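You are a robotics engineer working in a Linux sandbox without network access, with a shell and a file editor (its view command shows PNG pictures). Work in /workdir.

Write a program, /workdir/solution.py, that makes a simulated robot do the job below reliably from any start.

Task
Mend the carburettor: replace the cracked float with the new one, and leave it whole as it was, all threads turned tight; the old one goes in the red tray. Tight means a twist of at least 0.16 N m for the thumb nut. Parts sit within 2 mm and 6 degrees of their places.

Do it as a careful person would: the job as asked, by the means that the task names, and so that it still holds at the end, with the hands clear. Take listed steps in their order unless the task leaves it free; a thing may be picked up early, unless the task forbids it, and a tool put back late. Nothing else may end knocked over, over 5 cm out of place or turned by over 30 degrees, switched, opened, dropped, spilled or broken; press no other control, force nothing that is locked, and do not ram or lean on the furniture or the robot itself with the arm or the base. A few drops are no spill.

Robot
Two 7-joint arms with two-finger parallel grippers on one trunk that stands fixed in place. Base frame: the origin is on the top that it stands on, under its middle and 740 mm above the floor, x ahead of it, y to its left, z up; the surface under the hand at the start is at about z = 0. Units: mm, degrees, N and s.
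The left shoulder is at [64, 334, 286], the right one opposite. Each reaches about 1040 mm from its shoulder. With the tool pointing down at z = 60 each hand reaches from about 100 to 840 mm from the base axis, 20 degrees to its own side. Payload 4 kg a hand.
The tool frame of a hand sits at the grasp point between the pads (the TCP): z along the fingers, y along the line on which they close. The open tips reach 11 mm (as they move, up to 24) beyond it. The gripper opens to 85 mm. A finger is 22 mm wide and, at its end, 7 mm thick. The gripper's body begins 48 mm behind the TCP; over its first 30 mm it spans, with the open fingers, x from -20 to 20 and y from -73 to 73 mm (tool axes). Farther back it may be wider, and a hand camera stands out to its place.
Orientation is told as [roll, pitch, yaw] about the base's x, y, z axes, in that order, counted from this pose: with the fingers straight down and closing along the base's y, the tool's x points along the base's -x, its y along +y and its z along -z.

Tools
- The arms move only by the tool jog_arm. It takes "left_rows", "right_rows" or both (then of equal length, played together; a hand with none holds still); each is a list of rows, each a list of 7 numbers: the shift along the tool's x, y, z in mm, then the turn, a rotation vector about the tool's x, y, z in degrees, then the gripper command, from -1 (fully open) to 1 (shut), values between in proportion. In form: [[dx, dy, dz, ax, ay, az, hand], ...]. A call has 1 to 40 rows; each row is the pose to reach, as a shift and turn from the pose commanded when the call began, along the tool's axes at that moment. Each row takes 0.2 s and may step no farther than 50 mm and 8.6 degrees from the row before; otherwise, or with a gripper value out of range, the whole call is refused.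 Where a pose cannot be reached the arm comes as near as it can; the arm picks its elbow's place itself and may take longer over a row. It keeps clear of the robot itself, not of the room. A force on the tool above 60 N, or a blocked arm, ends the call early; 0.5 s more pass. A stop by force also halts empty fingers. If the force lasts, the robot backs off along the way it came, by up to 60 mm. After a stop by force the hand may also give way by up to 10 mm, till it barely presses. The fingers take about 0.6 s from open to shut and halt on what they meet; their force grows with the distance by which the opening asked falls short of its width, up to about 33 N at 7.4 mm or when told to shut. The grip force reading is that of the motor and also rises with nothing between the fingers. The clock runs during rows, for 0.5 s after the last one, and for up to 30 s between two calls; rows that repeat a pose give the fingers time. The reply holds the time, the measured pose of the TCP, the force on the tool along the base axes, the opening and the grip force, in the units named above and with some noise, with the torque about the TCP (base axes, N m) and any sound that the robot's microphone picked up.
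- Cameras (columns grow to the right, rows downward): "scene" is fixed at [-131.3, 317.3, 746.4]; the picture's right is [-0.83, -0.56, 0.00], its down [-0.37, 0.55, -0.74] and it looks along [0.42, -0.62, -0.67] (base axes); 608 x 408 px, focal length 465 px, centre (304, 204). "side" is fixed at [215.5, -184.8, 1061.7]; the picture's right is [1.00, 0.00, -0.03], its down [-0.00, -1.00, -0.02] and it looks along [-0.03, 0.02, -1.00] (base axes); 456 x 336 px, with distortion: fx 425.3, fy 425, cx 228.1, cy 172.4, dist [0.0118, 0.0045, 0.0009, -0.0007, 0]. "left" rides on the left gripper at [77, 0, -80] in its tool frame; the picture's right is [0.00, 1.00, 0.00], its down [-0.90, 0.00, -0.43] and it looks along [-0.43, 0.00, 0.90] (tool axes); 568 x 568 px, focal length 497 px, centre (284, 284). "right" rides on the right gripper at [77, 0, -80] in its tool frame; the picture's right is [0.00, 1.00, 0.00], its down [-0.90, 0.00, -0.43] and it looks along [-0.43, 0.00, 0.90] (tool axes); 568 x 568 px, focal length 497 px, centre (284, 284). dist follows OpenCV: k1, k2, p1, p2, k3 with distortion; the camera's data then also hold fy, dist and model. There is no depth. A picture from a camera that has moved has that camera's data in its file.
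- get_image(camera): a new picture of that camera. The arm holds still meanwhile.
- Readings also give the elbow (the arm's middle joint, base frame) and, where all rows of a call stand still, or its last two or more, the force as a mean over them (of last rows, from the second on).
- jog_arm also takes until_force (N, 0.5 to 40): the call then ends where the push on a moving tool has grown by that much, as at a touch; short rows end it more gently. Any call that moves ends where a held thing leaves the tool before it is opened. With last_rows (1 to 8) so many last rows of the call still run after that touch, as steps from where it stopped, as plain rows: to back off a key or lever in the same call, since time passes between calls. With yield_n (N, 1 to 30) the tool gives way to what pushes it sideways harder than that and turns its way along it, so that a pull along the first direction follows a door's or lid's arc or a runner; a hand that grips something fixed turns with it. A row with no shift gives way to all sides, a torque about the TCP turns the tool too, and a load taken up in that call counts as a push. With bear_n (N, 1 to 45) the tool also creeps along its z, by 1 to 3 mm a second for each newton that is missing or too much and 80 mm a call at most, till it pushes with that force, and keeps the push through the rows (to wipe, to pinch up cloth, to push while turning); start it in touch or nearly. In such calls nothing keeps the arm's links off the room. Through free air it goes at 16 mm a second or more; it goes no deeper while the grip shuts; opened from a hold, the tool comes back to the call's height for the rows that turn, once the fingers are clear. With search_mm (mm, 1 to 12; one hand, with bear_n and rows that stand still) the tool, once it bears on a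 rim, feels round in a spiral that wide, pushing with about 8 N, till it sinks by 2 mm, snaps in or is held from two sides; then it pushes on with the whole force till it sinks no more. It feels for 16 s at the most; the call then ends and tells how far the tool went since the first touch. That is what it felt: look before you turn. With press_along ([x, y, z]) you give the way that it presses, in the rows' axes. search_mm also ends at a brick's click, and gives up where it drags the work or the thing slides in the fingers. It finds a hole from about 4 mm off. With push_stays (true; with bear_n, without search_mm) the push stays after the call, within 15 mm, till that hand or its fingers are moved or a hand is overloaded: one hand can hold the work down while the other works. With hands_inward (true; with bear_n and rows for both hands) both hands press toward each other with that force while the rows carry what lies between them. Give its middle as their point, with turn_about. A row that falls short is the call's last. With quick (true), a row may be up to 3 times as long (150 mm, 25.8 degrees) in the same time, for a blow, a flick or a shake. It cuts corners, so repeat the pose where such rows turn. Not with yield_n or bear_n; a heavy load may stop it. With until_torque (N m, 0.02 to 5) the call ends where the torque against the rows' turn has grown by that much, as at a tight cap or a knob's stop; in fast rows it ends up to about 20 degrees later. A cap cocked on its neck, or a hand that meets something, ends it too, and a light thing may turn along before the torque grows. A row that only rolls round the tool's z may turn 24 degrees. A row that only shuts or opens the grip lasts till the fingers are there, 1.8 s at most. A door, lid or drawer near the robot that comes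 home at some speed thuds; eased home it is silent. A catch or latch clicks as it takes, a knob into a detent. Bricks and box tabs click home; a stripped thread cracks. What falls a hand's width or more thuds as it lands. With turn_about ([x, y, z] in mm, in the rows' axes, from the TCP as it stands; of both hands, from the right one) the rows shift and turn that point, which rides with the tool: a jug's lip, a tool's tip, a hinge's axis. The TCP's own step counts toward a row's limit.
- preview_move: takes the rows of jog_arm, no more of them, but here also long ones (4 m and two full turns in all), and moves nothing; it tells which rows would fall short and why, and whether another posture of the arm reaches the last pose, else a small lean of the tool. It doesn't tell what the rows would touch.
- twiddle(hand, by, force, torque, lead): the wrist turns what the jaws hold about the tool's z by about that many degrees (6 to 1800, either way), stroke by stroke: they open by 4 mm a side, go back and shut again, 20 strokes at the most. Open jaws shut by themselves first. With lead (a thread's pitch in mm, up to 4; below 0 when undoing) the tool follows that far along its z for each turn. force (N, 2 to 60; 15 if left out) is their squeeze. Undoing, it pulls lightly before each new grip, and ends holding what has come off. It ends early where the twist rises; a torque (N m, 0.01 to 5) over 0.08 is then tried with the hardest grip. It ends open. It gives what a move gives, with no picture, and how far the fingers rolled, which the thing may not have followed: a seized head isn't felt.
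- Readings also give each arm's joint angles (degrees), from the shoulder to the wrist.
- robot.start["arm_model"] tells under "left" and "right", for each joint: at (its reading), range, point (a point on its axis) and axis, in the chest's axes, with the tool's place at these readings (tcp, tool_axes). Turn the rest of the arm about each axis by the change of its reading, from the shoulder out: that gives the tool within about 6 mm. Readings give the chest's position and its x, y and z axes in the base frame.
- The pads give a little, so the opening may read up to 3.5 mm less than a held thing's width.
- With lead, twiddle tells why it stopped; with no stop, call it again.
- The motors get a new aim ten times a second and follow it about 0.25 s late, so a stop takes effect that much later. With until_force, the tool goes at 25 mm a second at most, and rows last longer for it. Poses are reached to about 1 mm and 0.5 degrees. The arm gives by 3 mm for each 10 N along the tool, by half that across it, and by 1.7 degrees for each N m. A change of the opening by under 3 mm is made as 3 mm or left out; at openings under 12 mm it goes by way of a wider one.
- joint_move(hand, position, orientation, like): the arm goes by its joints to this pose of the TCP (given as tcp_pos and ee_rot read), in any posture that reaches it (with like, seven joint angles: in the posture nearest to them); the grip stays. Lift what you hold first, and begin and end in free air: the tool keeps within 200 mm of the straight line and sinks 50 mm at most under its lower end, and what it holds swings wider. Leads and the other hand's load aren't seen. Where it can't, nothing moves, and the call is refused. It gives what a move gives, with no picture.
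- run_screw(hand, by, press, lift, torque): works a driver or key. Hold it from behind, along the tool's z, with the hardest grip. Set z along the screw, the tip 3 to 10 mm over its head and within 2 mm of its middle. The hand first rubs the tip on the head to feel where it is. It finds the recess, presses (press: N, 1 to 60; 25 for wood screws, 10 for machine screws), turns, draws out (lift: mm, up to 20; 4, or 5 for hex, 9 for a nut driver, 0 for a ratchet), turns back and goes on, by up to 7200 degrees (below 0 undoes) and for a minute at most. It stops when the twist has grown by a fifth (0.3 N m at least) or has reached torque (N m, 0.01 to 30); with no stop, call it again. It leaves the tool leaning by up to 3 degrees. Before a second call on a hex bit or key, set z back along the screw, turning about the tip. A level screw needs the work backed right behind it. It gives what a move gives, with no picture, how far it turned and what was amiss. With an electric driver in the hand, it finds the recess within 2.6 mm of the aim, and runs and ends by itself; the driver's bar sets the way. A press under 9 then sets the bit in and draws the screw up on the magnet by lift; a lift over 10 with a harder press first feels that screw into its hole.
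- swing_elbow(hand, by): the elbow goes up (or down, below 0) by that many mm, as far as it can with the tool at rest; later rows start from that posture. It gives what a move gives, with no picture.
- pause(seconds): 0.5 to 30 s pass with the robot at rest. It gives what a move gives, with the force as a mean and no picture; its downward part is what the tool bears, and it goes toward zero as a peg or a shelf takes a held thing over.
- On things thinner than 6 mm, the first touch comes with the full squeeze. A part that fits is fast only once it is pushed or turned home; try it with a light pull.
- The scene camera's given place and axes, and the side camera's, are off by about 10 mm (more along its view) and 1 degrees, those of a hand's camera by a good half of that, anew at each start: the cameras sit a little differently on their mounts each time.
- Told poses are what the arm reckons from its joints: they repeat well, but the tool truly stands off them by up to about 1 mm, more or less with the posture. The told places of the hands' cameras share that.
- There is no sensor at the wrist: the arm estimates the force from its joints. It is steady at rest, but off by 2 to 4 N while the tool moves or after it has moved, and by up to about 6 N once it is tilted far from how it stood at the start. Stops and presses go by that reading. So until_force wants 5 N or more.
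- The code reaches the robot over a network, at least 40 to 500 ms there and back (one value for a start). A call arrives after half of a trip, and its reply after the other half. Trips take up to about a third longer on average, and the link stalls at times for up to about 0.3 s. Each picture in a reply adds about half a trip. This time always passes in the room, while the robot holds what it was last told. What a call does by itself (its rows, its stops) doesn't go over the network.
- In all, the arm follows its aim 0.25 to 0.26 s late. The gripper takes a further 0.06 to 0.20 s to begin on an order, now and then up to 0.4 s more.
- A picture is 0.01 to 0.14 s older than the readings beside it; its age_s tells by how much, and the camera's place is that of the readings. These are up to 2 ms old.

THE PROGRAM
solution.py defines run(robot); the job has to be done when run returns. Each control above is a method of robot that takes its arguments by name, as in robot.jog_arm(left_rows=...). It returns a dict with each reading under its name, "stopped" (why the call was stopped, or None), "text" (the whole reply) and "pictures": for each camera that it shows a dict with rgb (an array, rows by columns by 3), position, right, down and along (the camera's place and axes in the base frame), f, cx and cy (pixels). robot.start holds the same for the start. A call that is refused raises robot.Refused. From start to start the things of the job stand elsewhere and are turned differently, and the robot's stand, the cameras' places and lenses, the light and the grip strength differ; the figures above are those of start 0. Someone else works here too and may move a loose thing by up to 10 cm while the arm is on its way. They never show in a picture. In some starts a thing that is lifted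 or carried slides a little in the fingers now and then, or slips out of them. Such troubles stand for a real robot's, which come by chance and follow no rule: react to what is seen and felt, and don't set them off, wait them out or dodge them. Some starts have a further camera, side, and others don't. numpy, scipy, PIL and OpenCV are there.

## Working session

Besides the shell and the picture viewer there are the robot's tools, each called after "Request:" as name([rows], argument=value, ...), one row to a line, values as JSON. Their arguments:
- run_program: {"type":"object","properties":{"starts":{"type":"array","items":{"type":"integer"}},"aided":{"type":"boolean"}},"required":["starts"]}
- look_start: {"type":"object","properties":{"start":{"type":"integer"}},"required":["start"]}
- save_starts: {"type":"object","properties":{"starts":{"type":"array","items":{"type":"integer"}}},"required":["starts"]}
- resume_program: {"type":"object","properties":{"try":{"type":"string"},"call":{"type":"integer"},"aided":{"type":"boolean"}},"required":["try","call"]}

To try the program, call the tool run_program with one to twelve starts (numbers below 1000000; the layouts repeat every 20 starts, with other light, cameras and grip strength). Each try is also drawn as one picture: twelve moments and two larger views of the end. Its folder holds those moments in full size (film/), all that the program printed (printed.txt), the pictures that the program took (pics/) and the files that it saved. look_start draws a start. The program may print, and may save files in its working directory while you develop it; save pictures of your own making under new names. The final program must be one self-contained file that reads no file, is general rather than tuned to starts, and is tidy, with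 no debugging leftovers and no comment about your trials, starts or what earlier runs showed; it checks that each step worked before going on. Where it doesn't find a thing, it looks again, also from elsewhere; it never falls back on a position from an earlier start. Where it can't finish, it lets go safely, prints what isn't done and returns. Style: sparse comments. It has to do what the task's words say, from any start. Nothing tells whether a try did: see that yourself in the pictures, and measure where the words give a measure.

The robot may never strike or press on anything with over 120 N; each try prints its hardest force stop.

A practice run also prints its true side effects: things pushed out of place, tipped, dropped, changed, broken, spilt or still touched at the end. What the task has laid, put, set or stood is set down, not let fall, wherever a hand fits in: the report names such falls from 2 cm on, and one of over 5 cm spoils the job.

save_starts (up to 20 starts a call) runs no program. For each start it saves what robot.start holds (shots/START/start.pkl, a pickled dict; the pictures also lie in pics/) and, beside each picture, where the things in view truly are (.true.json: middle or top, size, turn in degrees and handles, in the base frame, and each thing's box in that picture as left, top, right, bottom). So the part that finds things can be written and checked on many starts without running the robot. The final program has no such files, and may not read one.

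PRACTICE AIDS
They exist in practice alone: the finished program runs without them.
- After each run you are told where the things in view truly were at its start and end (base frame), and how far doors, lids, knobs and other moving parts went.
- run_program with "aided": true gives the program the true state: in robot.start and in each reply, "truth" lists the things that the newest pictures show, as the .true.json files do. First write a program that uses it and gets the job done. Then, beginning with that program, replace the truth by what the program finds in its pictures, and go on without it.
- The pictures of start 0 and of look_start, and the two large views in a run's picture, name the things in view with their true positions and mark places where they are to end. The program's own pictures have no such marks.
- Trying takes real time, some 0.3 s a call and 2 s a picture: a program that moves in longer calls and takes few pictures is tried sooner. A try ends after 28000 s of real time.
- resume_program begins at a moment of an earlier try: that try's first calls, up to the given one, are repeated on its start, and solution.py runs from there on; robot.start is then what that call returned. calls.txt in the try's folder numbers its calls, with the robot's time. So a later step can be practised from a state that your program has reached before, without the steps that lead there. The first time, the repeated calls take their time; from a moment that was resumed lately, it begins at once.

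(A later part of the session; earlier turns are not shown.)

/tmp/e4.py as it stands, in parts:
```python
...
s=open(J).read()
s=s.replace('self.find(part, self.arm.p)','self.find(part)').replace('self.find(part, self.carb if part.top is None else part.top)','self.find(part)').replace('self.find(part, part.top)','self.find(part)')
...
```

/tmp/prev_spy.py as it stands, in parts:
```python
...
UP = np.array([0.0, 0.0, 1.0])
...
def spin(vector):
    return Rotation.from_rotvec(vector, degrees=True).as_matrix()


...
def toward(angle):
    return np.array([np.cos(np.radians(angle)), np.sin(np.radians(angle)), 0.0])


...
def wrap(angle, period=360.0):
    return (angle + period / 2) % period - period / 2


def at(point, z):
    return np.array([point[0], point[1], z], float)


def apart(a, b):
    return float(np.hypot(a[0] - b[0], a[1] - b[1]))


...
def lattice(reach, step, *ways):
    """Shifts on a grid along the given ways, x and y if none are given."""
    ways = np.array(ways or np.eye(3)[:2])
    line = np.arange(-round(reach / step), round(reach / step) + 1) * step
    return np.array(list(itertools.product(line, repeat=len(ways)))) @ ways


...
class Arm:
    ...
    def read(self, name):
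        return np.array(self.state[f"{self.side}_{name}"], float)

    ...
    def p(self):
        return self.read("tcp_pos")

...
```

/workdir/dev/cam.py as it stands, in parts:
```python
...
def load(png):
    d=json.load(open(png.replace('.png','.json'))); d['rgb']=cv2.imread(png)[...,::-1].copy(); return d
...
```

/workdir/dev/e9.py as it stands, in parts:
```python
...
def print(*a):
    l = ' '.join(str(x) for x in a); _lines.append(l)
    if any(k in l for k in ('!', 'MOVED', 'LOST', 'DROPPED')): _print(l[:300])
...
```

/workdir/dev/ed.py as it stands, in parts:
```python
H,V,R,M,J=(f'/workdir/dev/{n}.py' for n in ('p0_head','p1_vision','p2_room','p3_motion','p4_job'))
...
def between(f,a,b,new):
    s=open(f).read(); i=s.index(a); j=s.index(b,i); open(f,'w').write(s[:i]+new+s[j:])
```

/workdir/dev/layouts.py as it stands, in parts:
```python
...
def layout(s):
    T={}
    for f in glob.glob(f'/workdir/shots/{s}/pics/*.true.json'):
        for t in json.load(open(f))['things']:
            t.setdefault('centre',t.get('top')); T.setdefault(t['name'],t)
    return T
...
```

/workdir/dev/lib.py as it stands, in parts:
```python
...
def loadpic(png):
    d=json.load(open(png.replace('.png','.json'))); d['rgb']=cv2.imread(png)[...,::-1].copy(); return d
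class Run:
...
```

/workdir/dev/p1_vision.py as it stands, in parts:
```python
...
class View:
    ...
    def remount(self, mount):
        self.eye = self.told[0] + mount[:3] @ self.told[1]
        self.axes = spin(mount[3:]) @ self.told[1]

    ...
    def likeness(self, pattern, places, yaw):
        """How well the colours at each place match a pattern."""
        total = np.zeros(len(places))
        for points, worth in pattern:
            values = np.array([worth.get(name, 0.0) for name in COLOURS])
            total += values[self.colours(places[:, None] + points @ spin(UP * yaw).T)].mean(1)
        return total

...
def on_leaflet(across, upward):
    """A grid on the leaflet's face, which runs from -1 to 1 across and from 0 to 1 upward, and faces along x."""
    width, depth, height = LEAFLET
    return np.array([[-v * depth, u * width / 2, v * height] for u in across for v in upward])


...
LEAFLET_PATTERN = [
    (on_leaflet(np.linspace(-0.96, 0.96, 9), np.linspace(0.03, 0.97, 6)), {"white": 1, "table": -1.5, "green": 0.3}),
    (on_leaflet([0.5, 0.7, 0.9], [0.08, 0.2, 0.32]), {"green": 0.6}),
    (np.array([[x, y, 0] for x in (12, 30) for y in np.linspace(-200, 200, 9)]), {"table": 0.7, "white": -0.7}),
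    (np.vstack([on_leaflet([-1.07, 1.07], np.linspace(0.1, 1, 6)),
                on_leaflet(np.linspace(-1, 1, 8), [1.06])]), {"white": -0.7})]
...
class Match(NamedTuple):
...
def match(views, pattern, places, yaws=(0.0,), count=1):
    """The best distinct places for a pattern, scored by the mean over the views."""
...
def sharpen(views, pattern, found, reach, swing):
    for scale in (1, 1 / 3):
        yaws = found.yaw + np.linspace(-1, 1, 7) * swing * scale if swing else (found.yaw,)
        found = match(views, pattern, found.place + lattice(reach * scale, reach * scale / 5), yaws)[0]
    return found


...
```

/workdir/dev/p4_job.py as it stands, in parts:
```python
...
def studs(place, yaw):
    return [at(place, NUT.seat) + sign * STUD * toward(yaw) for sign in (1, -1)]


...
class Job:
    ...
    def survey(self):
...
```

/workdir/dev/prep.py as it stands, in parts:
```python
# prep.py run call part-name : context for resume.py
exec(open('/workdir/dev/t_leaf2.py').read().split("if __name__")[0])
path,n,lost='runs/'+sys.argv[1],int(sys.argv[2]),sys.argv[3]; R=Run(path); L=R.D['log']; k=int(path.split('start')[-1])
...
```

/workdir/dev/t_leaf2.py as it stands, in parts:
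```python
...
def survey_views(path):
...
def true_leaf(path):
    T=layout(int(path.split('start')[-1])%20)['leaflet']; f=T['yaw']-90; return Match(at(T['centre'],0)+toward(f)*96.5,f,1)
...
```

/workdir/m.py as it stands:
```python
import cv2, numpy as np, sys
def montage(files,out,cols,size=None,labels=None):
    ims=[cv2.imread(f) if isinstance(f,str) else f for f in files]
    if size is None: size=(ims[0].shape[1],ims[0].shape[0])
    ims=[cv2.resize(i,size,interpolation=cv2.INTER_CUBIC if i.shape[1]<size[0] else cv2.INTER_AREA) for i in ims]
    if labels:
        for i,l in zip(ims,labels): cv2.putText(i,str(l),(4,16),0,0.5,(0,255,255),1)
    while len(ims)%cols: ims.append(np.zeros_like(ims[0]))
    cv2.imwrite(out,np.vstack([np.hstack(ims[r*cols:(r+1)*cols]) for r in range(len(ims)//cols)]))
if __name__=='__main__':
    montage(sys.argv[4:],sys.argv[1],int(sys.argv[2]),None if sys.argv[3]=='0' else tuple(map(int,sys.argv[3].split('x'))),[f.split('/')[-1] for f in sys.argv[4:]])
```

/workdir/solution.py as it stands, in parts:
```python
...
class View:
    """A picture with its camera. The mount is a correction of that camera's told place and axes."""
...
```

View /tmp/x.png

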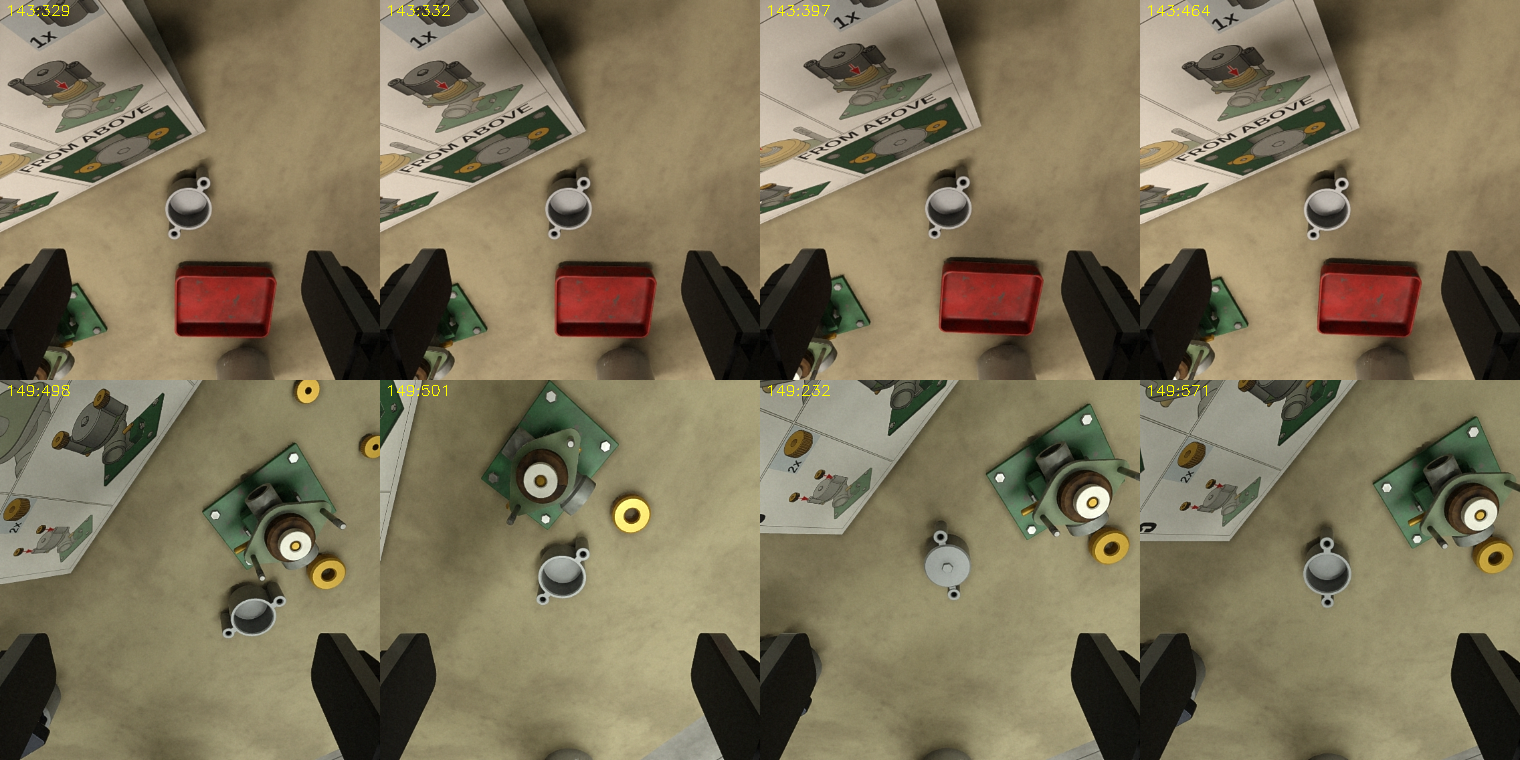

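```bash
cd /workdir; head -20 runs/038_start143/notes.txt | cut -c1-330; ls runs/038_start143/pics | head -30; grep -h "\. chart" runs/03[5-8]*/notes.txt | sed -E 's/.*leaflet (M[^s]*s[-0-9.]*).*/\1/'
```

```text
   0    0.0 > survey 
   0    0.0   > find_carburettor 
   3    8.7     . straighten  -> None at [ 402.4 -481.1  370.9] err [0. 0. 0.] tw -100 w 85.0 F [ 0.  -0.6  0.7] g 0.0 J [ -27    8   -4   86    1   86 -101]
   4   13.7     . travel P[272.  -93.5 310. ] h-52 l0 p0 -> True at [271.6 -93.2 310.9] err [-0.4  0.3  0.9] tw -100 w 85.0 F [-0.8  0.   2.5] g 0.1 J [  14    4  -36  103    2   74 -102]
   7   20.3     . travel P[272.  -93.5 310. ] h48 l0 p0 -> True at [271.6 -93.3 311.2] err [-0.4  0.2  1.2] tw 0 w 85.0 F [1.1 0.7 0.9] g 0.1 J [  4   4 -47 103   4  74  -4]
  10   26.9     . travel P[272.  -93.5 310. ] h148 l0 p0 -> True at [271.6 -93.2 311.2] err [-0.4  0.3  1.2] tw 100 w 85.0 F [ 0.8 -0.8  0.9] g 0.0 J [ -2   5 -54 103   4  74  95]
  12   27.8   < find_carburettor  -> (Match(place=array([273.3, -98. ,   0. ]), yaw=90.11111111111111, score=2.755555555555555), [<<run_path>.View object at 0x7f633d936990>, <<run_path>.View object at 0x7f633d5a8050>, <<run_path>.View object at 0x7f633d5a8180>]) 
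  13   27.8   > calibrate M[273.3 -98.    0. ] y90 s2.76 [3]
  14   31.4     . travel P[273.3 -98.  205. ] h147 l0 p0 -> True at [272.7 -97.1 205.6] err [-0.6  0.9  0.6] tw 100 w 85.0 F [2.1 0.3 0.7] g 0.1 J [  3  15 -54 117  15  55  84]
  17   38.1     . travel P[273.3 -98.  205. ] h47 l0 p0 -> True at [273.  -96.9 206. ] err [-0.3  1.1  1. ] tw 0 w 85.0 F [ 0.8 -0.3  0.4] g 0.0 J [ 19  11 -33 117   7  54  -8]
  20   44.6     . travel P[273.3 -98.  205. ] h-53 l0 p0 -> True at [273.3 -97.5 205.7] err [0.  0.5 0.7] tw -100 w 85.0 F [ 0.4 -0.5  1.9] g 0.0 J [  32    9  -18  118    4   53 -104]
  22   45.6   < calibrate M[273.3 -98.    0. ] y90 s2.76 [3] -> M[270.5 -99.2   0. ] y90 s12.00 
  24   50.7   . travel P[295.3 103.6 309.2] h-16 l0 p0 -> True at [294.2 103.9 310.4] err [-1.1  0.3  1.2] tw -77 w 85.0 F [ 1.8 -0.6  1.7] g 0.1 J [ 47  28 -25  72  12  82 -86]
  28   62.7   . travel P[ 253.8 -608.5  309.2] h-45 l0 p0 -> True at [ 254.4 -608.2  308.6] err [ 0.6  0.3 -0.6] tw 10 w 85.0 F [ 0.  -0.2  0.7] g 0.1 J [-48   5   8 101  -1  74  12]
  31   63.7   . chart M[270.5 -99.2   0. ] y90 s12.00 [5] -> None mount [ 1.6  1.9 -6.1  0.   0.1  0.3] carb [270.5 -99.2   0. ] shift [ 1.7 -4.6  0. ] leaflet M[-166.2 -276.8    0. ] y-0 s0.16 bare 1325 right tray M[ 222.8 -337.1    0. ] y67 s1.04 new [131.7  48.5  18. ]
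  31   63.7 < survey  -> None 
  31   63.7 > bring first nut f
  31   63.7   > take first nut
  34   78.8     . travel P[270.5 -61.2 191.5] h157 l0 p0 -> True at [269.3 -60.7 192.1] err [-1.2  0.5  0.6] tw 105 w 31.6 F [ 0.2 -0.5  1.3] g 0.1 J [ 14  19 -48 114  18  54  86]
  36   79.8     . measure first nut 5 -> True top [270.3 -61.2 134. ] yaw 0.0 s0.88 true [270.0, -62.0, 127.0] yaw -90.0 tilt 0
000_left.json
000_left.png
000_right.json
000_right.png
000_scene.json
000_scene.png
000_side.json
000_side.png
008_right.json
008_right.png
012_right.json
012_right.png
016_right.json
016_right.png
017_scene.json
017_scene.png
020_right.json
020_right.png
024_right.json
024_right.png
028_right.json
028_right.png
029_scene.json
029_scene.png
032_right.json
032_right.png
038_right.json
038_right.png
039_scene.json
039_scene.png
M[ 515.6 -119.7    0. ] y192 s0.88
M[ 638.4 -190.1    0. ] y95 s0.85
M[ 469.6 -208.9    0. ] y83 s0.78
M[ 470.2 -152.9    0. ] y177 s0.90
M[461.4 107.    0. ] y244 s0.80
M[ 480.6 -222.5    0. ] y196 s0.91
M[384.4 239.    0. ] y266 s0.82
M[ 487.1 -137.8    0. ] y194 s0.88
M[484.5 -57.5   0. ] y183 s0.75
M[ 585.1 -140.8    0. ] y199 s0.92
M[428.5 131.2   0. ] y256 s1.11
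M[ 512.8 -117.1    0. ] y193 s0.92
M[ 640.3 -191.7    0. ] y94 s0.88
M[ 472.7 -207.2    0. ] y83 s0.81
M[ 471.7 -152.     0. ] y177 s0.80
M[ 430.7 -115.4    0. ] y178 s0.97
M[ 557.4 -221.1    0. ] y196 s0.85
M[ 493.2 -215.7    0. ] y186 s0.97
M[-166.2 -276.8    0. ] y-0 s0.16
M[475.7 207.5   0. ] y260 s0.93
M[460.4 110.7   0. ] y244 s0.68
M[407. 160.   0.] y285 s1.05
M[ 639.7 -191.8    0. ] y94 s0.84
```

```bash
cd /workdir; cat dev/lib.py | head -60; cat dev/t_leaf2.py | head -40; cat > /tmp/lab.py <<'E'
import sys; sys.path.insert(0,'/workdir')
import json, glob, cv2, numpy as np
import solution as S
def pic(f):
    j=json.load(open(f[:-4]+'.json')); j={k:(np.array(v) if isinstance(v,list) else v) for k,v in j.items()}; j['rgb']=cv2.imread(f)[...,::-1]; return j
PAL=np.array([[0,0,0],[90,140,170],[255,255,255],[128,128,128],[0,160,0],[0,220,255],[0,0,255],[20,60,100]],np.uint8)
if __name__=='__main__':
    ims=[];labs=[]
    for f in sys.argv[1:]:
        v=S.View(pic(f)); print(f,v.table.round(2).tolist())
        ims.append(cv2.resize(cv2.imread(f),(380,380))); labs.append(cv2.resize(PAL[v.labels],(380,380),interpolation=0))
    cv2.imwrite('/tmp/x.png',np.vstack([np.hstack(ims),np.hstack(labs)]))
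E
P=runs/038_start143/pics; python /tmp/lab.py $P/000_scene.png $P/008_right.png $P/012_right.png $P/016_right.png $P/017_scene.png
```

```text
import sys; sys.path[:0]=['/workdir','/workdir/dev']
import pickle, glob, json, os
exec(''.join(open(f'/workdir/dev/{f}.py').read() for f in ('p0_head','p1_vision','p2_room','p3_motion','p4_job')))
from m import montage
np.set_printoptions(precision=2,suppress=True,linewidth=220)
KINDS={k:globals()[k] for k in ('NUT','COVER','RING','NEW_FLOAT','OLD_FLOAT')}
def loadpic(png):
    d=json.load(open(png.replace('.png','.json'))); d['rgb']=cv2.imread(png)[...,::-1].copy(); return d
class Run:
        s.path=path; s.D=pickle.load(open(f'{path}/log.pkl','rb')); s.cal=s.D.get('cal')
        files=sorted((f for f in glob.glob(f'{path}/pics/*.png') if not os.path.basename(f).startswith('000')),key=lambda f:int(os.path.basename(f).split('_')[0]))
        ns=[e['n'] for e in s.D['log'] if e['call']=='get_image']; s.file=dict(zip(ns,files))
    def view(s,n): return View(loadpic(s.file[n]),s.cal['mount'],s.cal['table'])
    def best(s,kind,tags=('measure',)):
        out={}
        for r in s.D['refs']:
            if r['kind']==kind and r['tag'].split('/')[-1] in tags and r['n'] in s.file and (r['n'] not in out or r['support']>out[r['n']]['support']): out[r['n']]=r
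        return list(out.values())
def overlay(v,kind,top,axes,half=None,size=420):
    pts,_=kind.outline(top,axes,v.eye); px=v.project(top+pts@axes.T); c=(px.max(0)+px.min(0))/2; half=half or np.ptp(px,axis=0).max()/2*1.3
    k=size/2/half; M=np.array([[k,0,size/2-k*c[0]],[0,k,size/2-k*c[1]]])
    im=cv2.warpAffine(np.clip(v.rgb[...,::-1],0,255).astype(np.uint8),M,(size,size),flags=cv2.INTER_CUBIC)
    for p in px: cv2.circle(im,tuple(np.round((M@[*p,1])*8).astype(int)),7,(255,0,255),-1,cv2.LINE_AA,3)
    return im
exec(open('/workdir/dev/sim.py').read())
def survey_views(path):
    R=Run(path); n=int(path.split('start')[-1]); L=R.D['log']; c=R.cal; F=Fake(n); F.start={**F.start,**R.D['start']}; F.start['pictures']=start(n%20)['pictures']
    def scene(pic,state):
        v=View(pic); v.eye=v.eye+c['shift']
        for side in ('left','right'):
            a=Arm(F,side); a.state=state; v.blank(a.links())
        return v
    first=scene(loadpic(f'{path}/pics/000_scene.png'),R.D['start']); hand=[]; scenes=[]; state=R.D['start']
    for e in L:
        if e['call']!='get_image': state=e['out']; continue
        if e['tag'].startswith('/bring'): break
        pic=loadpic(R.file[e['n']])
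        if e['kw']['camera']=='scene': scenes.append(scene(pic,state))
        elif e['kw']['camera']==c['side']: hand.append(View(pic,c['mount']))
    return R,first,hand,scenes
def true_leaf(path):
    T=layout(int(path.split('start')[-1])%20)['leaflet']; f=T['yaw']-90; return Match(at(T['centre'],0)+toward(f)*96.5,f,1)
if __name__=='__main__' and len(sys.argv)>1:
    rows=[]
    for path in sys.argv[1:]:
        R,first,hand,scenes=survey_views(path); ims=[]
        for v in [first,scenes[0],*hand[:3]]:
            im=np.clip(v.rgb[...,::-1],0,255).astype(np.uint8).copy(); im[v.labels==2]=(im[v.labels==2]*.5+(127,60,0)); 
            for m,col in ((true_leaf(path),(0,255,0)),(Match(*R.cal['leaflet']),(0,0,255))):
                P=m.place+on_leaflet([(-1,0),(1,0),(1,1),(-1,1)])@spin(UP*m.yaw).T
                P=np.vstack([np.linspace(a,b,30) for a,b in zip(P,np.roll(P,1,0))]); P=P[(P-v.eye)@v.axes[2]>30]
                for q in v.project(P): cv2.circle(im,tuple(np.clip(q,-999,2000).astype(int)),3,col,-1)
            ims.append(cv2.resize(im,(int(im.shape[1]*250/im.shape[0]),250)))
        row=np.hstack(ims); rows.append(cv2.resize(row,(1500,250)))
    cv2.imwrite('/tmp/x.png',np.vstack(rows))
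runs/038_start143/pics/000_scene.png [0.14000000059604645, 0.30000001192092896, 4.920000076293945]
runs/038_start143/pics/008_right.png [0.10999999940395355, 0.25999999046325684, 5.03000020980835]
runs/038_start143/pics/012_right.png [0.11999999731779099, 0.2800000011920929, 4.920000076293945]
runs/038_start143/pics/016_right.png [0.12999999523162842, 0.28999999165534973, 4.849999904632568]
runs/038_start143/pics/017_scene.png [0.15000000596046448, 0.30000001192092896, 4.880000114440918]
```

View /tmp/x.png

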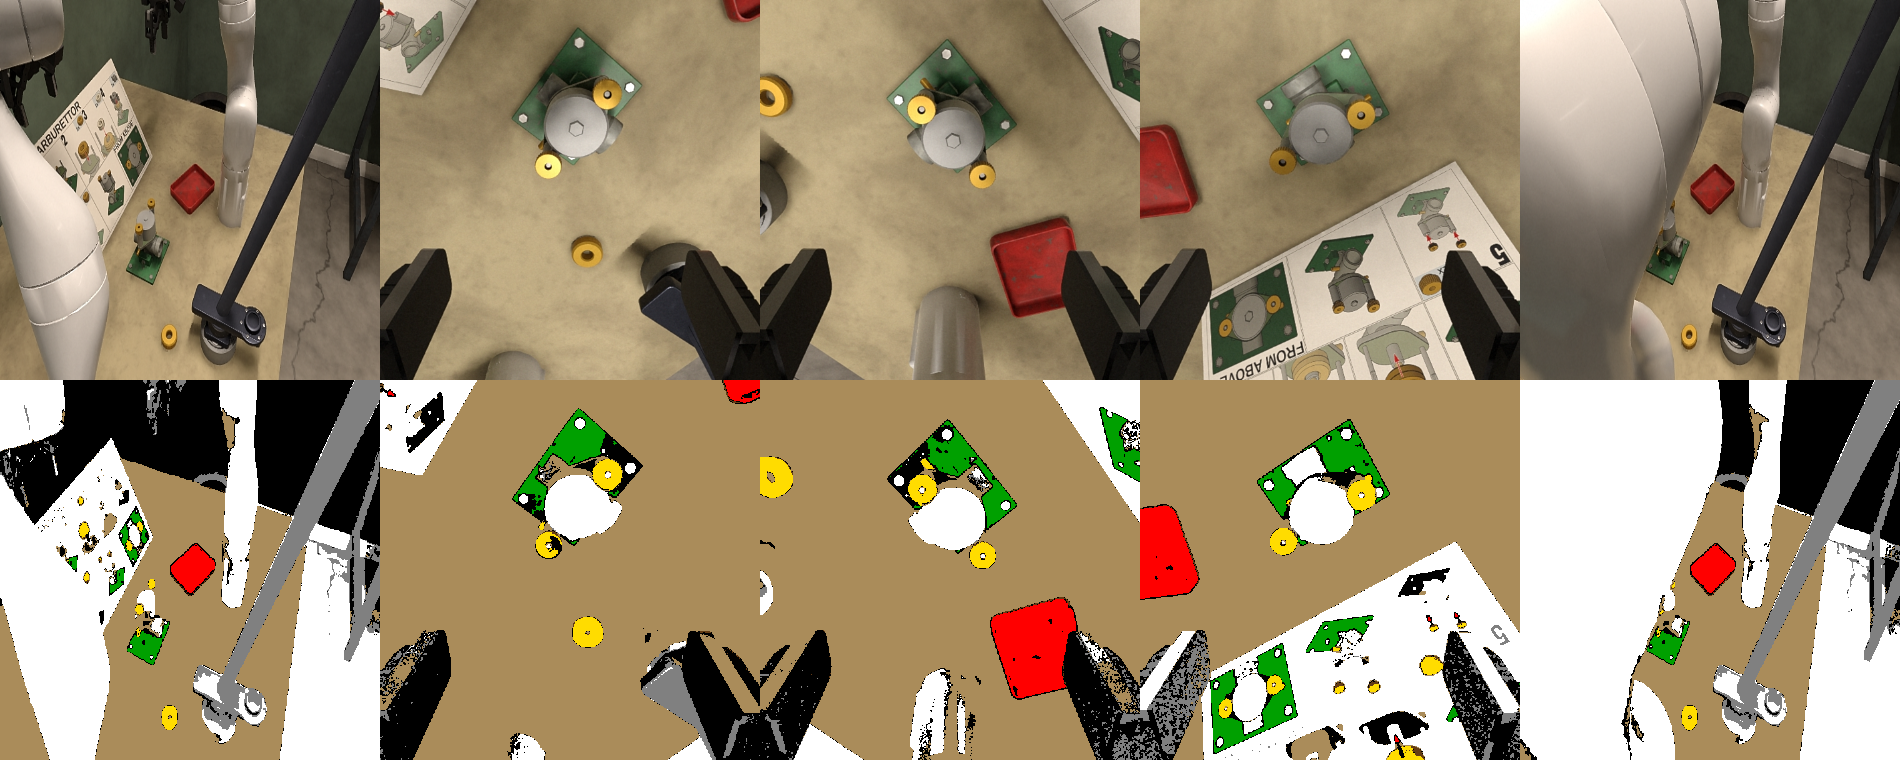

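```bash
cd /workdir; cat dev/sim.py | head -40; cat > dev/t_leaf3.py <<'E'
exec(open('/workdir/dev/t_leaf2.py').read().split("if __name__")[0])
for path in sorted(glob.glob('/workdir/runs/03[5-9]_start*')+glob.glob('/workdir/runs/04*_start*')):
    try: R,first,hand,scenes=survey_views(path)
    except Exception as e: print(path,repr(e)); continue
    carb=R.cal['carb'][0]; T=true_leaf(path); views=[*hand[:3],first,scenes[0]]
    places,found=carb+lattice(440,22),[]
    for yaw in np.arange(0,360,9):
        facing=((carb-places)@toward(yaw)>70)&(abs((carb-places)@toward(yaw+90))<330)
        found+=match(views,LEAFLET_PATTERN,places[facing],(yaw,))
    good=[m for m in found if abs(wrap(m.yaw-T.yaw))<25]; bad=[m for m in found if abs(wrap(m.yaw-T.yaw))>=25]
    g=max(good,key=lambda m:m.score); b=max(bad,key=lambda m:m.score)
    per=lambda m:np.array([v.likeness(LEAFLET_PATTERN,m.place[None],m.yaw)[0] for v in views])
    print(path[-12:],'true',T.place[:2].round(),round(T.yaw%360),f'good {g.score:.2f}',per(g),f'bad {b.score:.2f}',b.place[:2].round(),b.yaw,per(b), 'rel', ((carb-T.place)@toward(T.yaw)).round(), ((carb-T.place)@toward(T.yaw+90)).round())
E
python dev/t_leaf3.py; python - <<'E'
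exec(open('/workdir/dev/sim.py').read())
for n in range(20):
    L=layout(n); T=L['leaflet']; f=T['yaw']-90; p=at(T['centre'],0)+toward(f)*96.5
    c=[v for k,v in L.items() if 'cover' in k][0]['centre']; c=at(c,0)
    print(n,p[:2].round(),round(f%360),((c-p)@toward(f)).round(),((c-p)@toward(f+90)).round(), c[:2])
E
```

```text
exec(open('/workdir/dev/lib.py').read())
from layouts import layout, start
class Fake:
    Refused=RuntimeError
    def __init__(s,n): s.start=start(n%20)
def job_from(path):
    n=int(path.split('start')[-1]); R=Run(path); c=R.cal; J=Job(Fake(n)); J.arm=[a for a in J.arms if a.side==c['side']][0]
    J.room.leaflet=Match(*c['leaflet']); J.room.bare=c['bare']; J.room.edges=ConvexHull(np.vstack([J.room.bare,J.room.stand])[:,:2]).equations
    carb=Match(*c['carb']); J.room.map=lambda v:None
    T=layout(n%20)
    import builtins
    g=globals(); keep=g['match'],g['sharpen']
    g['match']=lambda *a,**k:[Match(np.zeros(3),0,0)]; g['sharpen']=lambda *a,**k:Match(np.zeros(3),0,0)
    J.chart(carb,[]); g['match'],g['sharpen']=keep
    J.room.tray=Match(at(T['red tray']['centre'],0),T['red tray']['yaw'],1); J.new.top=at(T['new float']['centre'],18)
    idle=[a for a in J.arms if a is not J.arm][0]; rest=at(idle.shoulder+toward(np.sign(idle.shoulder[1])*5)*270,430)
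    idle.state={**idle.state,idle.side+'_tcp_pos':rest,idle.side+'_elbow':at(idle.shoulder-[45,0,0],704),idle.side+'_ee_rot':[0,0,45*np.sign(rest[1])]}; idle.sync()
    J.room.idle_arm=np.vstack([idle.links(), idle.body(idle.pose, hand_balls(85))])
    return J
def draw(J,marks=(),name='x.png'):
    im=np.full((1000,1000,3),255,np.uint8); P=lambda p:(int(500-p[1]*.7),int(800-p[0]*.7))
    for p in J.room.bare: cv2.circle(im,P(p),2,(150,200,220),-1)
    G=np.array([400.,0,0])+lattice(700,5)
    for p in G[J.room.gap(G)<0]: cv2.circle(im,P(p),1,(90,90,90),-1)
    for p in G[abs(J.room.inside(G))<3]: cv2.circle(im,P(p),1,(0,0,255),-1)
    for p,c in marks: cv2.circle(im,P(p),3,c,-1)
    cv2.imwrite(name,im)
035_start110 true [ 516. -121.] 193 good 0.69 [0.3  0.   0.79 1.26 1.12] bad 0.49 [ 562. -283.] 225.0 [0.03 0.22 0.54 0.78 0.86] rel 197.0 -14.0
035_start111 true [ 639. -189.] 95 good 0.64 [0.   0.   0.34 1.41 1.43] bad 0.56 [407. 420.] 270.0 [0.71 0.53 0.   0.83 0.83] rel 176.0 73.0
035_start114 true [ 474. -207.] 83 good 0.72 [0.   0.   1.   1.28 1.34] bad 0.49 [543. 469.] 270.0 [0.86 0.17 0.   0.71 0.71] rel 238.0 3.0
035_start115 true [ 471. -152.] 177 good 0.73 [0.14 0.04 0.62 1.45 1.42] bad 0.43 [ 446. -151.] 207.0 [0.14 0.21 0.64 0.53 0.6 ] rel 200.0 9.0
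035_start126 true [463. 107.] 244 good 0.78 [0.85 0.   0.42 1.37 1.25] bad 0.39 [328. 176.] 216.0 [0.38 0.04 0.52 0.5  0.52] rel 204.0 -124.0
036_start112 true [ 481. -225.] 196 good 0.81 [0.14 0.42 1.09 1.32 1.06] bad 0.50 [-119. -386.] 0.0 [0.   0.37 0.   1.07 1.07] rel 120.0 -164.0
036_start113 true [388. 238.] 266 good 0.78 [0.04 0.08 1.06 1.51 1.47] bad 0.52 [ 560. -420.] 90.0 [0.19 0.05 0.   1.26 1.11] rel 213.0 77.0
036_start116 true [ 486. -138.] 195 good 0.75 [1.12 0.16 0.1  1.12 1.34] bad 0.39 [468. -72.] 162.0 [0.47 0.32 0.04 0.48 0.63] rel 186.0 -140.0
036_start117 true [486. -60.] 183 good 0.82 [0.04 0.08 1.22 1.39 1.4 ] bad 0.51 [424. -56.] 216.0 [0.17 0.23 0.71 0.71 0.72] rel 218.0 28.0
036_start118 true [ 583. -139.] 199 good 0.85 [0.43 0.   1.04 1.62 1.59] bad 0.49 [ 526. -151.] 225.0 [0.05 0.22 0.62 0.76 0.78] rel 203.0 -58.0
036_start119 true [429. 130.] 256 good 0.86 [0.35 0.8  0.85 1.2  1.12] bad 0.46 [484.  97.] 288.0 [0.32 0.28 0.32 0.64 0.53] rel 78.0 144.0
036_start130 true [ 516. -121.] 193 good 0.87 [0.4  0.04 1.01 1.35 1.58] bad 0.42 [473.   4.] 162.0 [0.26 0.06 0.22 0.78 0.79] rel 198.0 -15.0
036_start131 true [ 639. -189.] 95 good 0.82 [0.25 0.24 1.06 1.29 1.24] bad 0.49 [451. 420.] 270.0 [0.08 0.1  0.   1.16 1.16] rel 176.0 74.0
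036_start134 true [ 474. -207.] 83 good 0.79 [0.   0.   1.18 1.6  1.57] bad 0.56 [479. 448.] 270.0 [0.18 0.1  0.   1.26 1.26] rel 239.0 2.0
036_start135 true [ 471. -152.] 177 good 0.74 [0.39 0.12 0.84 1.15 1.22] bad 0.52 [-170. -215.] 0.0 [0.04 0.27 0.   1.13 1.14] rel 200.0 8.0
/workdir/runs/037_start113 FileNotFoundError(2, 'No such file or directory')
038_start140 true [ 430. -120.] 178 good 0.88 [0.63 0.52 1.28 0.96 1.03] bad 0.51 [386. -61.] 207.0 [0.47 0.53 0.33 0.55 0.65] rel 108.0 34.0
038_start141 true [ 557. -223.] 196 good 0.85 [0.23 0.   1.12 1.45 1.46] bad 0.48 [497. -84.] 171.0 [0.29 0.21 0.49 0.71 0.7 ] rel 207.0 -135.0
038_start142 true [ 494. -213.] 186 good 0.79 [1.21 0.21 0.24 1.35 0.92] bad 0.39 [-120. -408.] 0.0 [0.   0.27 0.   0.83 0.83] rel 161.0 -130.0
038_start143 true [ 414. -204.] 180 good 0.65 [0.27 0.43 1.27 1.28 0.  ] bad 0.54 [-148. -176.] 0.0 [0.04 0.31 0.   1.22 1.22] rel 144.0 -105.0
038_start144 true [480. 204.] 261 good 0.93 [0.43 0.25 1.21 1.36 1.37] bad 0.50 [ 417. -420.] 90.0 [0.   0.1  0.   1.19 1.19] rel 171.0 97.0
038_start146 true [463. 107.] 244 good 0.80 [0.63 0.   0.35 1.54 1.5 ] bad 0.43 [239. 309.] 198.0 [0.1  0.   0.24 0.84 1.  ] rel 204.0 -125.0
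038_start149 true [411. 159.] 285 good 0.83 [0.33 0.44 1.19 1.02 0.98] bad 0.51 [ 682. -419.] 90.0 [0.27 0.   0.   1.1  1.1 ] rel 143.0 3.0
038_start151 true [ 639. -189.] 95 good 0.84 [0.29 0.04 0.92 1.51 1.41] bad 0.50 [ 550. -152.] 126.0 [0.06 0.34 0.78 0.69 0.66] rel 176.0 73.0
0 [ 430. -120.] 178 108.0 34.0 [ 320. -150.]
1 [ 557. -223.] 196 208.0 -135.0 [ 320. -150.]
2 [ 494. -213.] 186 161.0 -131.0 [ 320. -100.]
3 [ 414. -204.] 180 144.0 -104.0 [ 270. -100.]
4 [480. 204.] 261 170.0 98.0 [550.  20.]
5 [ 488. -307.] 174 178.0 -89.0 [ 320. -200.]
6 [463. 107.] 244 203.0 -124.0 [262. -21.]
7 [434. -70.] 186 161.0 -37.0 [270. -50.]
8 [532. -75.] 160 174.0 143.0 [ 320. -150.]
9 [411. 159.] 285 144.0 2.0 [450.  20.]
10 [ 516. -121.] 193 198.0 -16.0 [ 320. -150.]
11 [ 639. -189.] 95 176.0 74.0 [550. -20.]
12 [ 481. -225.] 196 121.0 -164.0 [ 320. -100.]
13 [388. 238.] 266 213.0 77.0 [450.  20.]
14 [ 474. -207.] 83 239.0 3.0 [500.  30.]
15 [ 471. -152.] 177 200.0 9.0 [ 270. -150.]
16 [ 486. -138.] 195 186.0 -141.0 [270. -50.]
17 [486. -60.] 183 217.0 29.0 [ 270. -100.]
18 [ 583. -139.] 199 205.0 -59.0 [ 370. -150.]
19 [429. 130.] 256 78.0 144.0 [550.  20.]
```

```bash
cd /workdir; cat > dev/t_leaf3.py <<'E'
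exec(open('/workdir/dev/t_leaf2.py').read().split("if __name__")[0])
P0=LEAFLET_PATTERN
P1=[P0[0],(P0[1][0],{"green":1.0,"white":-0.3}),*P0[2:]]
P2=[P0[0],(on_leaflet([0.58,0.68,0.8,0.92],[0.07,0.15,0.24,0.33]),{"green":1.2,"white":-0.4}),*P0[2:]]
res=[]
for path in sorted(glob.glob('/workdir/runs/03[5-9]_start*')+glob.glob('/workdir/runs/04*_start*')):
    try: R,first,hand,scenes=survey_views(path)
    except Exception as e: continue
    for v in hand: v.remount(np.zeros(6))
    carb=R.cal['carb'][0]; T=true_leaf(path); row=[]
    for pat,far,views in ((P0,1000,[*hand[:3],first,scenes[0]]),(P0,330,[*hand[:3],first,scenes[0]]),(P1,1000,[*hand[:3],first,scenes[0]]),(P2,1000,[*hand[:3],first,scenes[0]]),(P2,330,[*hand[:3],first,scenes[0]]),(P2,1000,hand[:3])):
        places,found=carb+lattice(440,22),[]
        for yaw in np.arange(0,360,9):
            d=(carb-places)@toward(yaw)
            facing=(d>40)&(d<far)&(abs((carb-places)@toward(yaw+90))<330)
            found+=match(views,pat,places[facing],(yaw,))
        good=[m for m in found if abs(wrap(m.yaw-T.yaw))<45]; bad=[m for m in found if abs(wrap(m.yaw-T.yaw))>=45]
        g=max(good,key=lambda m:m.score); b=max(bad,key=lambda m:m.score)
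        gs,bs=(sharpen(views,pat,m,30,9) for m in (g,b))
        row.append((g.score,b.score,gs.score,bs.score,apart(gs.place,T.place)))
    res.append(row); print(path[-12:],' | '.join(f'{a:.2f} {b:.2f} {c:.2f} {d:.2f} {e:3.0f}' for a,b,c,d,e in row))
res=np.array(res); print('min margin coarse',(res[...,0]-res[...,1]).min(0),'sharp',(res[...,2]-res[...,3]).min(0),'err',res[...,4].max(0))
E
python dev/t_leaf3.py
```

```text
035_start110 0.69 0.39 0.86 0.43   2 | 0.69 0.39 0.86 0.43   2 | 0.71 0.36 0.94 0.36   3 | 0.76 0.32 0.88 0.41  47 | 0.76 0.32 0.88 0.41  47 | 0.52 0.36 0.61 0.38  23
035_start111 0.65 0.56 0.87 0.61  14 | 0.65 0.31 0.87 0.34  14 | 0.67 0.42 0.94 0.48  14 | 0.66 0.41 0.88 0.47  13 | 0.66 0.31 0.88 0.34  13 | 0.31 0.36 0.36 0.37 141
035_start114 0.72 0.50 0.89 0.54   9 | 0.72 0.36 0.89 0.49   9 | 0.75 0.37 0.92 0.41   7 | 0.70 0.36 0.83 0.42  10 | 0.70 0.33 0.83 0.38  10 | 0.38 0.34 0.45 0.39  56
035_start115 0.71 0.35 0.95 0.38  31 | 0.71 0.35 0.95 0.38  31 | 0.71 0.44 1.01 0.46  36 | 0.78 0.47 0.93 0.47  37 | 0.78 0.47 0.93 0.47  37 | 0.49 0.38 0.61 0.40  21
035_start126 0.78 0.32 0.84 0.37   5 | 0.78 0.30 0.84 0.35   5 | 0.77 0.31 0.85 0.37   5 | 0.78 0.31 0.85 0.37   3 | 0.78 0.30 0.85 0.35   3 | 0.47 0.31 0.49 0.31  56
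036_start112 0.82 0.50 0.88 0.52  28 | 0.82 0.33 0.88 0.38  28 | 0.85 0.44 0.91 0.47  30 | 0.84 0.42 0.90 0.44  41 | 0.84 0.32 0.90 0.33  41 | 0.55 0.32 0.69 0.38  54
036_start113 0.78 0.52 1.01 0.65   8 | 0.78 0.35 1.01 0.51   8 | 0.84 0.40 1.07 0.53   7 | 0.85 0.40 1.05 0.50   7 | 0.85 0.40 1.05 0.50   7 | 0.48 0.38 0.51 0.40  14
036_start116 0.77 0.31 0.94 0.33   2 | 0.77 0.30 0.94 0.36   2 | 0.76 0.32 1.02 0.36   6 | 0.76 0.30 0.96 0.32  41 | 0.76 0.30 0.96 0.30  41 | 0.48 0.37 0.60 0.38  78
036_start117 0.81 0.40 0.96 0.52  11 | 0.81 0.40 0.96 0.52  11 | 0.86 0.38 1.01 0.42  10 | 0.77 0.40 0.89 0.56  49 | 0.77 0.40 0.89 0.56  49 | 0.47 0.35 0.54 0.40  49
036_start118 0.82 0.35 1.03 0.41   8 | 0.82 0.35 1.03 0.41   8 | 0.83 0.34 0.95 0.41  58 | 0.89 0.39 1.04 0.45  20 | 0.89 0.39 1.04 0.45  20 | 0.47 0.36 0.61 0.38  33
036_start119 0.88 0.35 1.17 0.49   1 | 0.88 0.35 1.17 0.49   1 | 0.92 0.39 1.28 0.55   4 | 0.89 0.43 1.16 0.63  10 | 0.89 0.43 1.16 0.63  10 | 0.78 0.33 0.96 0.38  44
036_start130 0.79 0.41 1.04 0.56   4 | 0.79 0.36 1.04 0.38   4 | 0.82 0.38 1.13 0.43   3 | 0.79 0.44 0.96 0.48   6 | 0.79 0.44 0.96 0.48   6 | 0.48 0.37 0.61 0.39  47
036_start131 0.79 0.49 1.08 0.57   8 | 0.79 0.32 1.08 0.44   8 | 0.88 0.41 1.18 0.48   8 | 0.81 0.40 1.09 0.46   7 | 0.81 0.34 1.09 0.61   7 | 0.56 0.35 0.68 0.49  49
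036_start134 0.80 0.55 0.95 0.56   1 | 0.80 0.35 0.95 0.43   1 | 0.81 0.43 0.99 0.46  11 | 0.82 0.45 0.92 0.47  44 | 0.82 0.33 0.92 0.46  44 | 0.48 0.34 0.52 0.38  21
036_start135 0.72 0.47 0.92 0.52  12 | 0.72 0.38 0.92 0.46  12 | 0.65 0.40 0.79 0.45  48 | 0.72 0.42 0.85 0.47  35 | 0.72 0.36 0.85 0.40  35 | 0.54 0.38 0.58 0.43   7
038_start140 0.85 0.47 0.93 0.50   4 | 0.85 0.31 0.93 0.41   4 | 0.89 0.37 0.95 0.40  53 | 0.82 0.39 1.00 0.41  53 | 0.82 0.33 1.00 0.40  53 | 0.84 0.35 0.96 0.38  60
038_start141 0.85 0.37 0.94 0.40   8 | 0.85 0.37 0.94 0.40   8 | 0.91 0.37 0.99 0.37   9 | 0.86 0.37 0.99 0.37  47 | 0.86 0.37 0.99 0.37  47 | 0.42 0.38 0.50 0.39  78
038_start142 0.75 0.39 0.85 0.41  18 | 0.75 0.39 0.85 0.41  18 | 0.77 0.33 0.90 0.36  19 | 0.75 0.33 0.87 0.41  37 | 0.75 0.33 0.87 0.41  37 | 0.58 0.31 0.64 0.35 114
038_start143 0.67 0.55 0.70 0.59   5 | 0.67 0.29 0.70 0.42   5 | 0.69 0.46 0.73 0.51   8 | 0.68 0.45 0.73 0.49  54 | 0.68 0.29 0.73 0.36  54 | 0.73 0.34 0.82 0.44  48
038_start144 0.87 0.52 1.06 0.57  10 | 0.87 0.34 1.06 0.45  10 | 0.93 0.42 1.12 0.47   9 | 0.98 0.36 1.01 0.45  31 | 0.98 0.33 1.01 0.44  31 | 0.60 0.37 0.70 0.40  21
038_start146 0.81 0.43 0.92 0.47  14 | 0.81 0.43 0.92 0.47  14 | 0.84 0.41 0.99 0.48  14 | 0.88 0.40 0.91 0.43  52 | 0.88 0.40 0.91 0.43  52 | 0.37 0.36 0.41 0.41 102
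038_start149 0.84 0.51 1.12 0.51  12 | 0.84 0.35 1.12 0.40  12 | 0.90 0.44 1.17 0.52  12 | 0.95 0.42 1.13 0.48  52 | 0.95 0.42 1.13 0.48  52 | 0.75 0.33 0.89 0.37 101
038_start151 0.82 0.43 1.06 0.47   5 | 0.82 0.30 1.06 0.48   5 | 0.84 0.35 1.15 0.40   6 | 0.75 0.39 1.03 0.60   5 | 0.75 0.39 1.03 0.60   5 | 0.59 0.39 0.66 0.48  45
min margin coarse [ 0.1   0.3   0.23  0.23  0.32 -0.05] sharp [ 0.11  0.28  0.22  0.24  0.33 -0.01] err [ 31.12  31.12  57.52  53.84  53.84 140.56]
```

```bash
cd /workdir; cat > dev/replay.py <<'E'
exec(open('/workdir/dev/lib.py').read())
class Replay:
    Refused=RuntimeError
    def __init__(s,path):
        s.R=Run(path); s.k=0
        s.start={**s.R.D['start'],'pictures':{c:s.pic(f'{path}/pics/000_{c}.png') for c in ('scene','left','right')}}
    def pic(s,f): return {k:(np.array(v) if isinstance(v,list) else v) for k,v in loadpic(f).items()}
    def __getattr__(s,name):
        def f(**kw):
            e=s.R.D['log'][s.k]; s.k+=1
            assert e['call']==name,(s.k,e['call'],name)
            o=dict(e['out'])
            if name=='get_image': o['pictures']={kw['camera']:s.pic(s.R.file[e['n']])}
            return o
        return f
E
cat > /tmp/t.py <<'E'
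exec(open('/workdir/dev/replay.py').read())
_f=find_leaflet
def find_leaflet(views,carb):
    r=_f(views,carb); print(r,[round(v.likeness(LEAFLET_PATTERN,r.place[None],r.yaw)[0],2) for v in views])
    t=Match(np.array([414,-204,0.]),180,0); t=sharpen(views,LEAFLET_PATTERN,t,10,3); print(t,[round(v.likeness(LEAFLET_PATTERN,t.place[None],t.yaw)[0],2) for v in views])
    places=carb+lattice(440,22)
    for yaw in (171,180,189,0):
        facing=((carb-places)@toward(yaw)>70)&(abs((carb-places)@toward(yaw+90))<330); print(match(views,LEAFLET_PATTERN,places[facing],(yaw,)))
    raise SystemExit
Job(Replay('/workdir/runs/038_start143')).survey()
E
python /tmp/t.py
```

```text
Match(place=array([-152.6 , -196.75,    0.  ]), yaw=0.9999999999999997, score=0.5914814814814815) [np.float64(0.05), np.float64(0.28), np.float64(0.0), np.float64(1.27), np.float64(1.28)]
Match(place=array([ 419.72, -206.52,    0.  ]), yaw=180.33333333333334, score=0.711111111111111) [np.float64(0.29), np.float64(0.44), np.float64(1.4), np.float64(1.41), np.float64(0.0)]
[Match(place=array([ 427.3 , -163.95,    0.  ]), yaw=171.0, score=0.4504074074074074)]
[Match(place=array([ 405.3 , -174.95,    0.  ]), yaw=180.0, score=0.47481481481481486)]
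[Match(place=array([ 405.3 , -229.95,    0.  ]), yaw=189.0, score=0.5233703703703704)]
[Match(place=array([-144.7 , -185.95,    0.  ]), yaw=0.0, score=0.5277777777777777)]
```

```bash
cd /workdir; mkdir -p dev/old/v38 && cp dev/p[0-4]*.py dev/old/v38/; cat > /tmp/e.py <<'E'
exec(open('/workdir/dev/ed.py').read())
between(J,'    places, found = carb + lattice(440, 22), []','def studs(','''    places, found = carb + lattice(440, 15), []
    for yaw in np.arange(0, 360, 9):
        before, aside, _ = ((carb - places) @ spin(UP * yaw)).T
        found += match(views, LEAFLET_PATTERN, places[(before > 40) & (before < 330) & (abs(aside) < 330)], (yaw,))
    likeliest = sorted(found, key=lambda m: m.score)[-4:]
    return max((sharpen(views, LEAFLET_PATTERN, m, 30, 9) for m in likeliest), key=lambda m: m.score)


''')
E
cat dev/ed.py; python /tmp/e.py; sed -n 8,24p dev/p4_job.py
cat > /tmp/t.py <<'E'
exec(open('/workdir/dev/t_leaf2.py').read().split("if __name__")[0])
import time
rng=np.random.default_rng(0)
for path in sorted(glob.glob('/workdir/runs/03[5-9]_start*')):
    try: R,first,hand,scenes=survey_views(path)
    except Exception as e: continue
    for v in hand: v.remount(np.zeros(6))
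    carb=R.cal['carb'][0]; T=true_leaf(path); row=[]; t=time.time()
    for k in range(3):
        m=find_leaflet([*hand[:3],first,scenes[0]],carb+at(rng.uniform(-8,8,2),0)); row.append(f'{m.score:.2f} {apart(m.place,T.place):3.0f} {wrap(m.yaw-T.yaw):3.0f}')
    print(path[-12:],' | '.join(row),round((time.time()-t)/3,1))
E
python /tmp/t.py
```

```text
H,V,R,M,J=(f'/workdir/dev/{n}.py' for n in ('p0_head','p1_vision','p2_room','p3_motion','p4_job'))
def sub(f,a,b):
    s=open(f).read(); assert s.count(a)==1,(f,a,s.count(a)); open(f,'w').write(s.replace(a,b))
def between(f,a,b,new):
    s=open(f).read(); i=s.index(a); j=s.index(b,i); open(f,'w').write(s[:i]+new+s[j:])


def find_leaflet(views, carb):
    """The leaflet stands near the carburettor and faces it."""
    places, found = carb + lattice(440, 15), []
    for yaw in np.arange(0, 360, 9):
        before, aside, _ = ((carb - places) @ spin(UP * yaw)).T
        found += match(views, LEAFLET_PATTERN, places[(before > 40) & (before < 330) & (abs(aside) < 330)], (yaw,))
    likeliest = sorted(found, key=lambda m: m.score)[-4:]
    return max((sharpen(views, LEAFLET_PATTERN, m, 30, 9) for m in likeliest), key=lambda m: m.score)


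def studs(place, yaw):
    return [at(place, NUT.seat) + sign * STUD * toward(yaw) for sign in (1, -1)]


def adjust(sightings, mount, carb):
035_start110 0.85   2  -1 | 0.85   2   0 | 0.87   2  -1 1.0
035_start111 0.87  14  -2 | 0.87  12  -3 | 0.87  14  -2 1.0
035_start114 0.89   9  -3 | 0.88   5  -1 | 0.89   8  -3 1.0
035_start115 0.94  36   1 | 0.93  34   1 | 0.95  32   1 1.0
035_start126 0.85   5  -1 | 0.84   5  -2 | 0.84   4  -2 1.0
036_start112 0.88  19  -2 | 0.89  31  -2 | 0.89  29  -2 1.0
036_start113 1.01   7  -1 | 1.02   6  -1 | 1.03   6  -1 1.0
036_start116 0.95   2  -2 | 0.94   4  -3 | 0.95   2  -2 0.9
036_start117 0.97  11  -2 | 0.97  11  -2 | 0.97  10  -2 0.9
036_start118 1.04   4   1 | 1.03  14   3 | 1.03   4   1 0.9
036_start119 1.17   2   1 | 1.18   1   0 | 1.19   2   0 0.9
036_start130 1.06   4   1 | 1.02   3   1 | 1.04   4   1 0.9
036_start131 1.10   8  -2 | 1.08   7  -2 | 1.09   7  -2 1.0
036_start134 0.96   1   1 | 0.95   2   1 | 0.95   1   1 0.9
036_start135 0.96   4   1 | 0.96   4   0 | 0.94   3   0 0.9
038_start140 0.94   3   0 | 0.94   6   1 | 0.93   7   1 0.9
038_start141 0.94   8  -1 | 0.94   8  -1 | 0.94   8  -1 0.9
038_start142 0.84  20   0 | 0.85  17   0 | 0.85  19  -1 0.9
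038_start143 0.70   6   0 | 0.71   6   0 | 0.70   5   1 0.9
038_start144 1.05   9  -2 | 1.07   9  -2 | 1.05  11  -3 0.9
038_start146 0.92  16   0 | 0.92  14   0 | 0.93  15   0 0.9
038_start149 1.14  13   0 | 1.14  13  -1 | 1.13  11  -1 0.9
038_start151 1.07   5  -1 | 1.07   6  -1 | 1.08   5  -1 0.9
```

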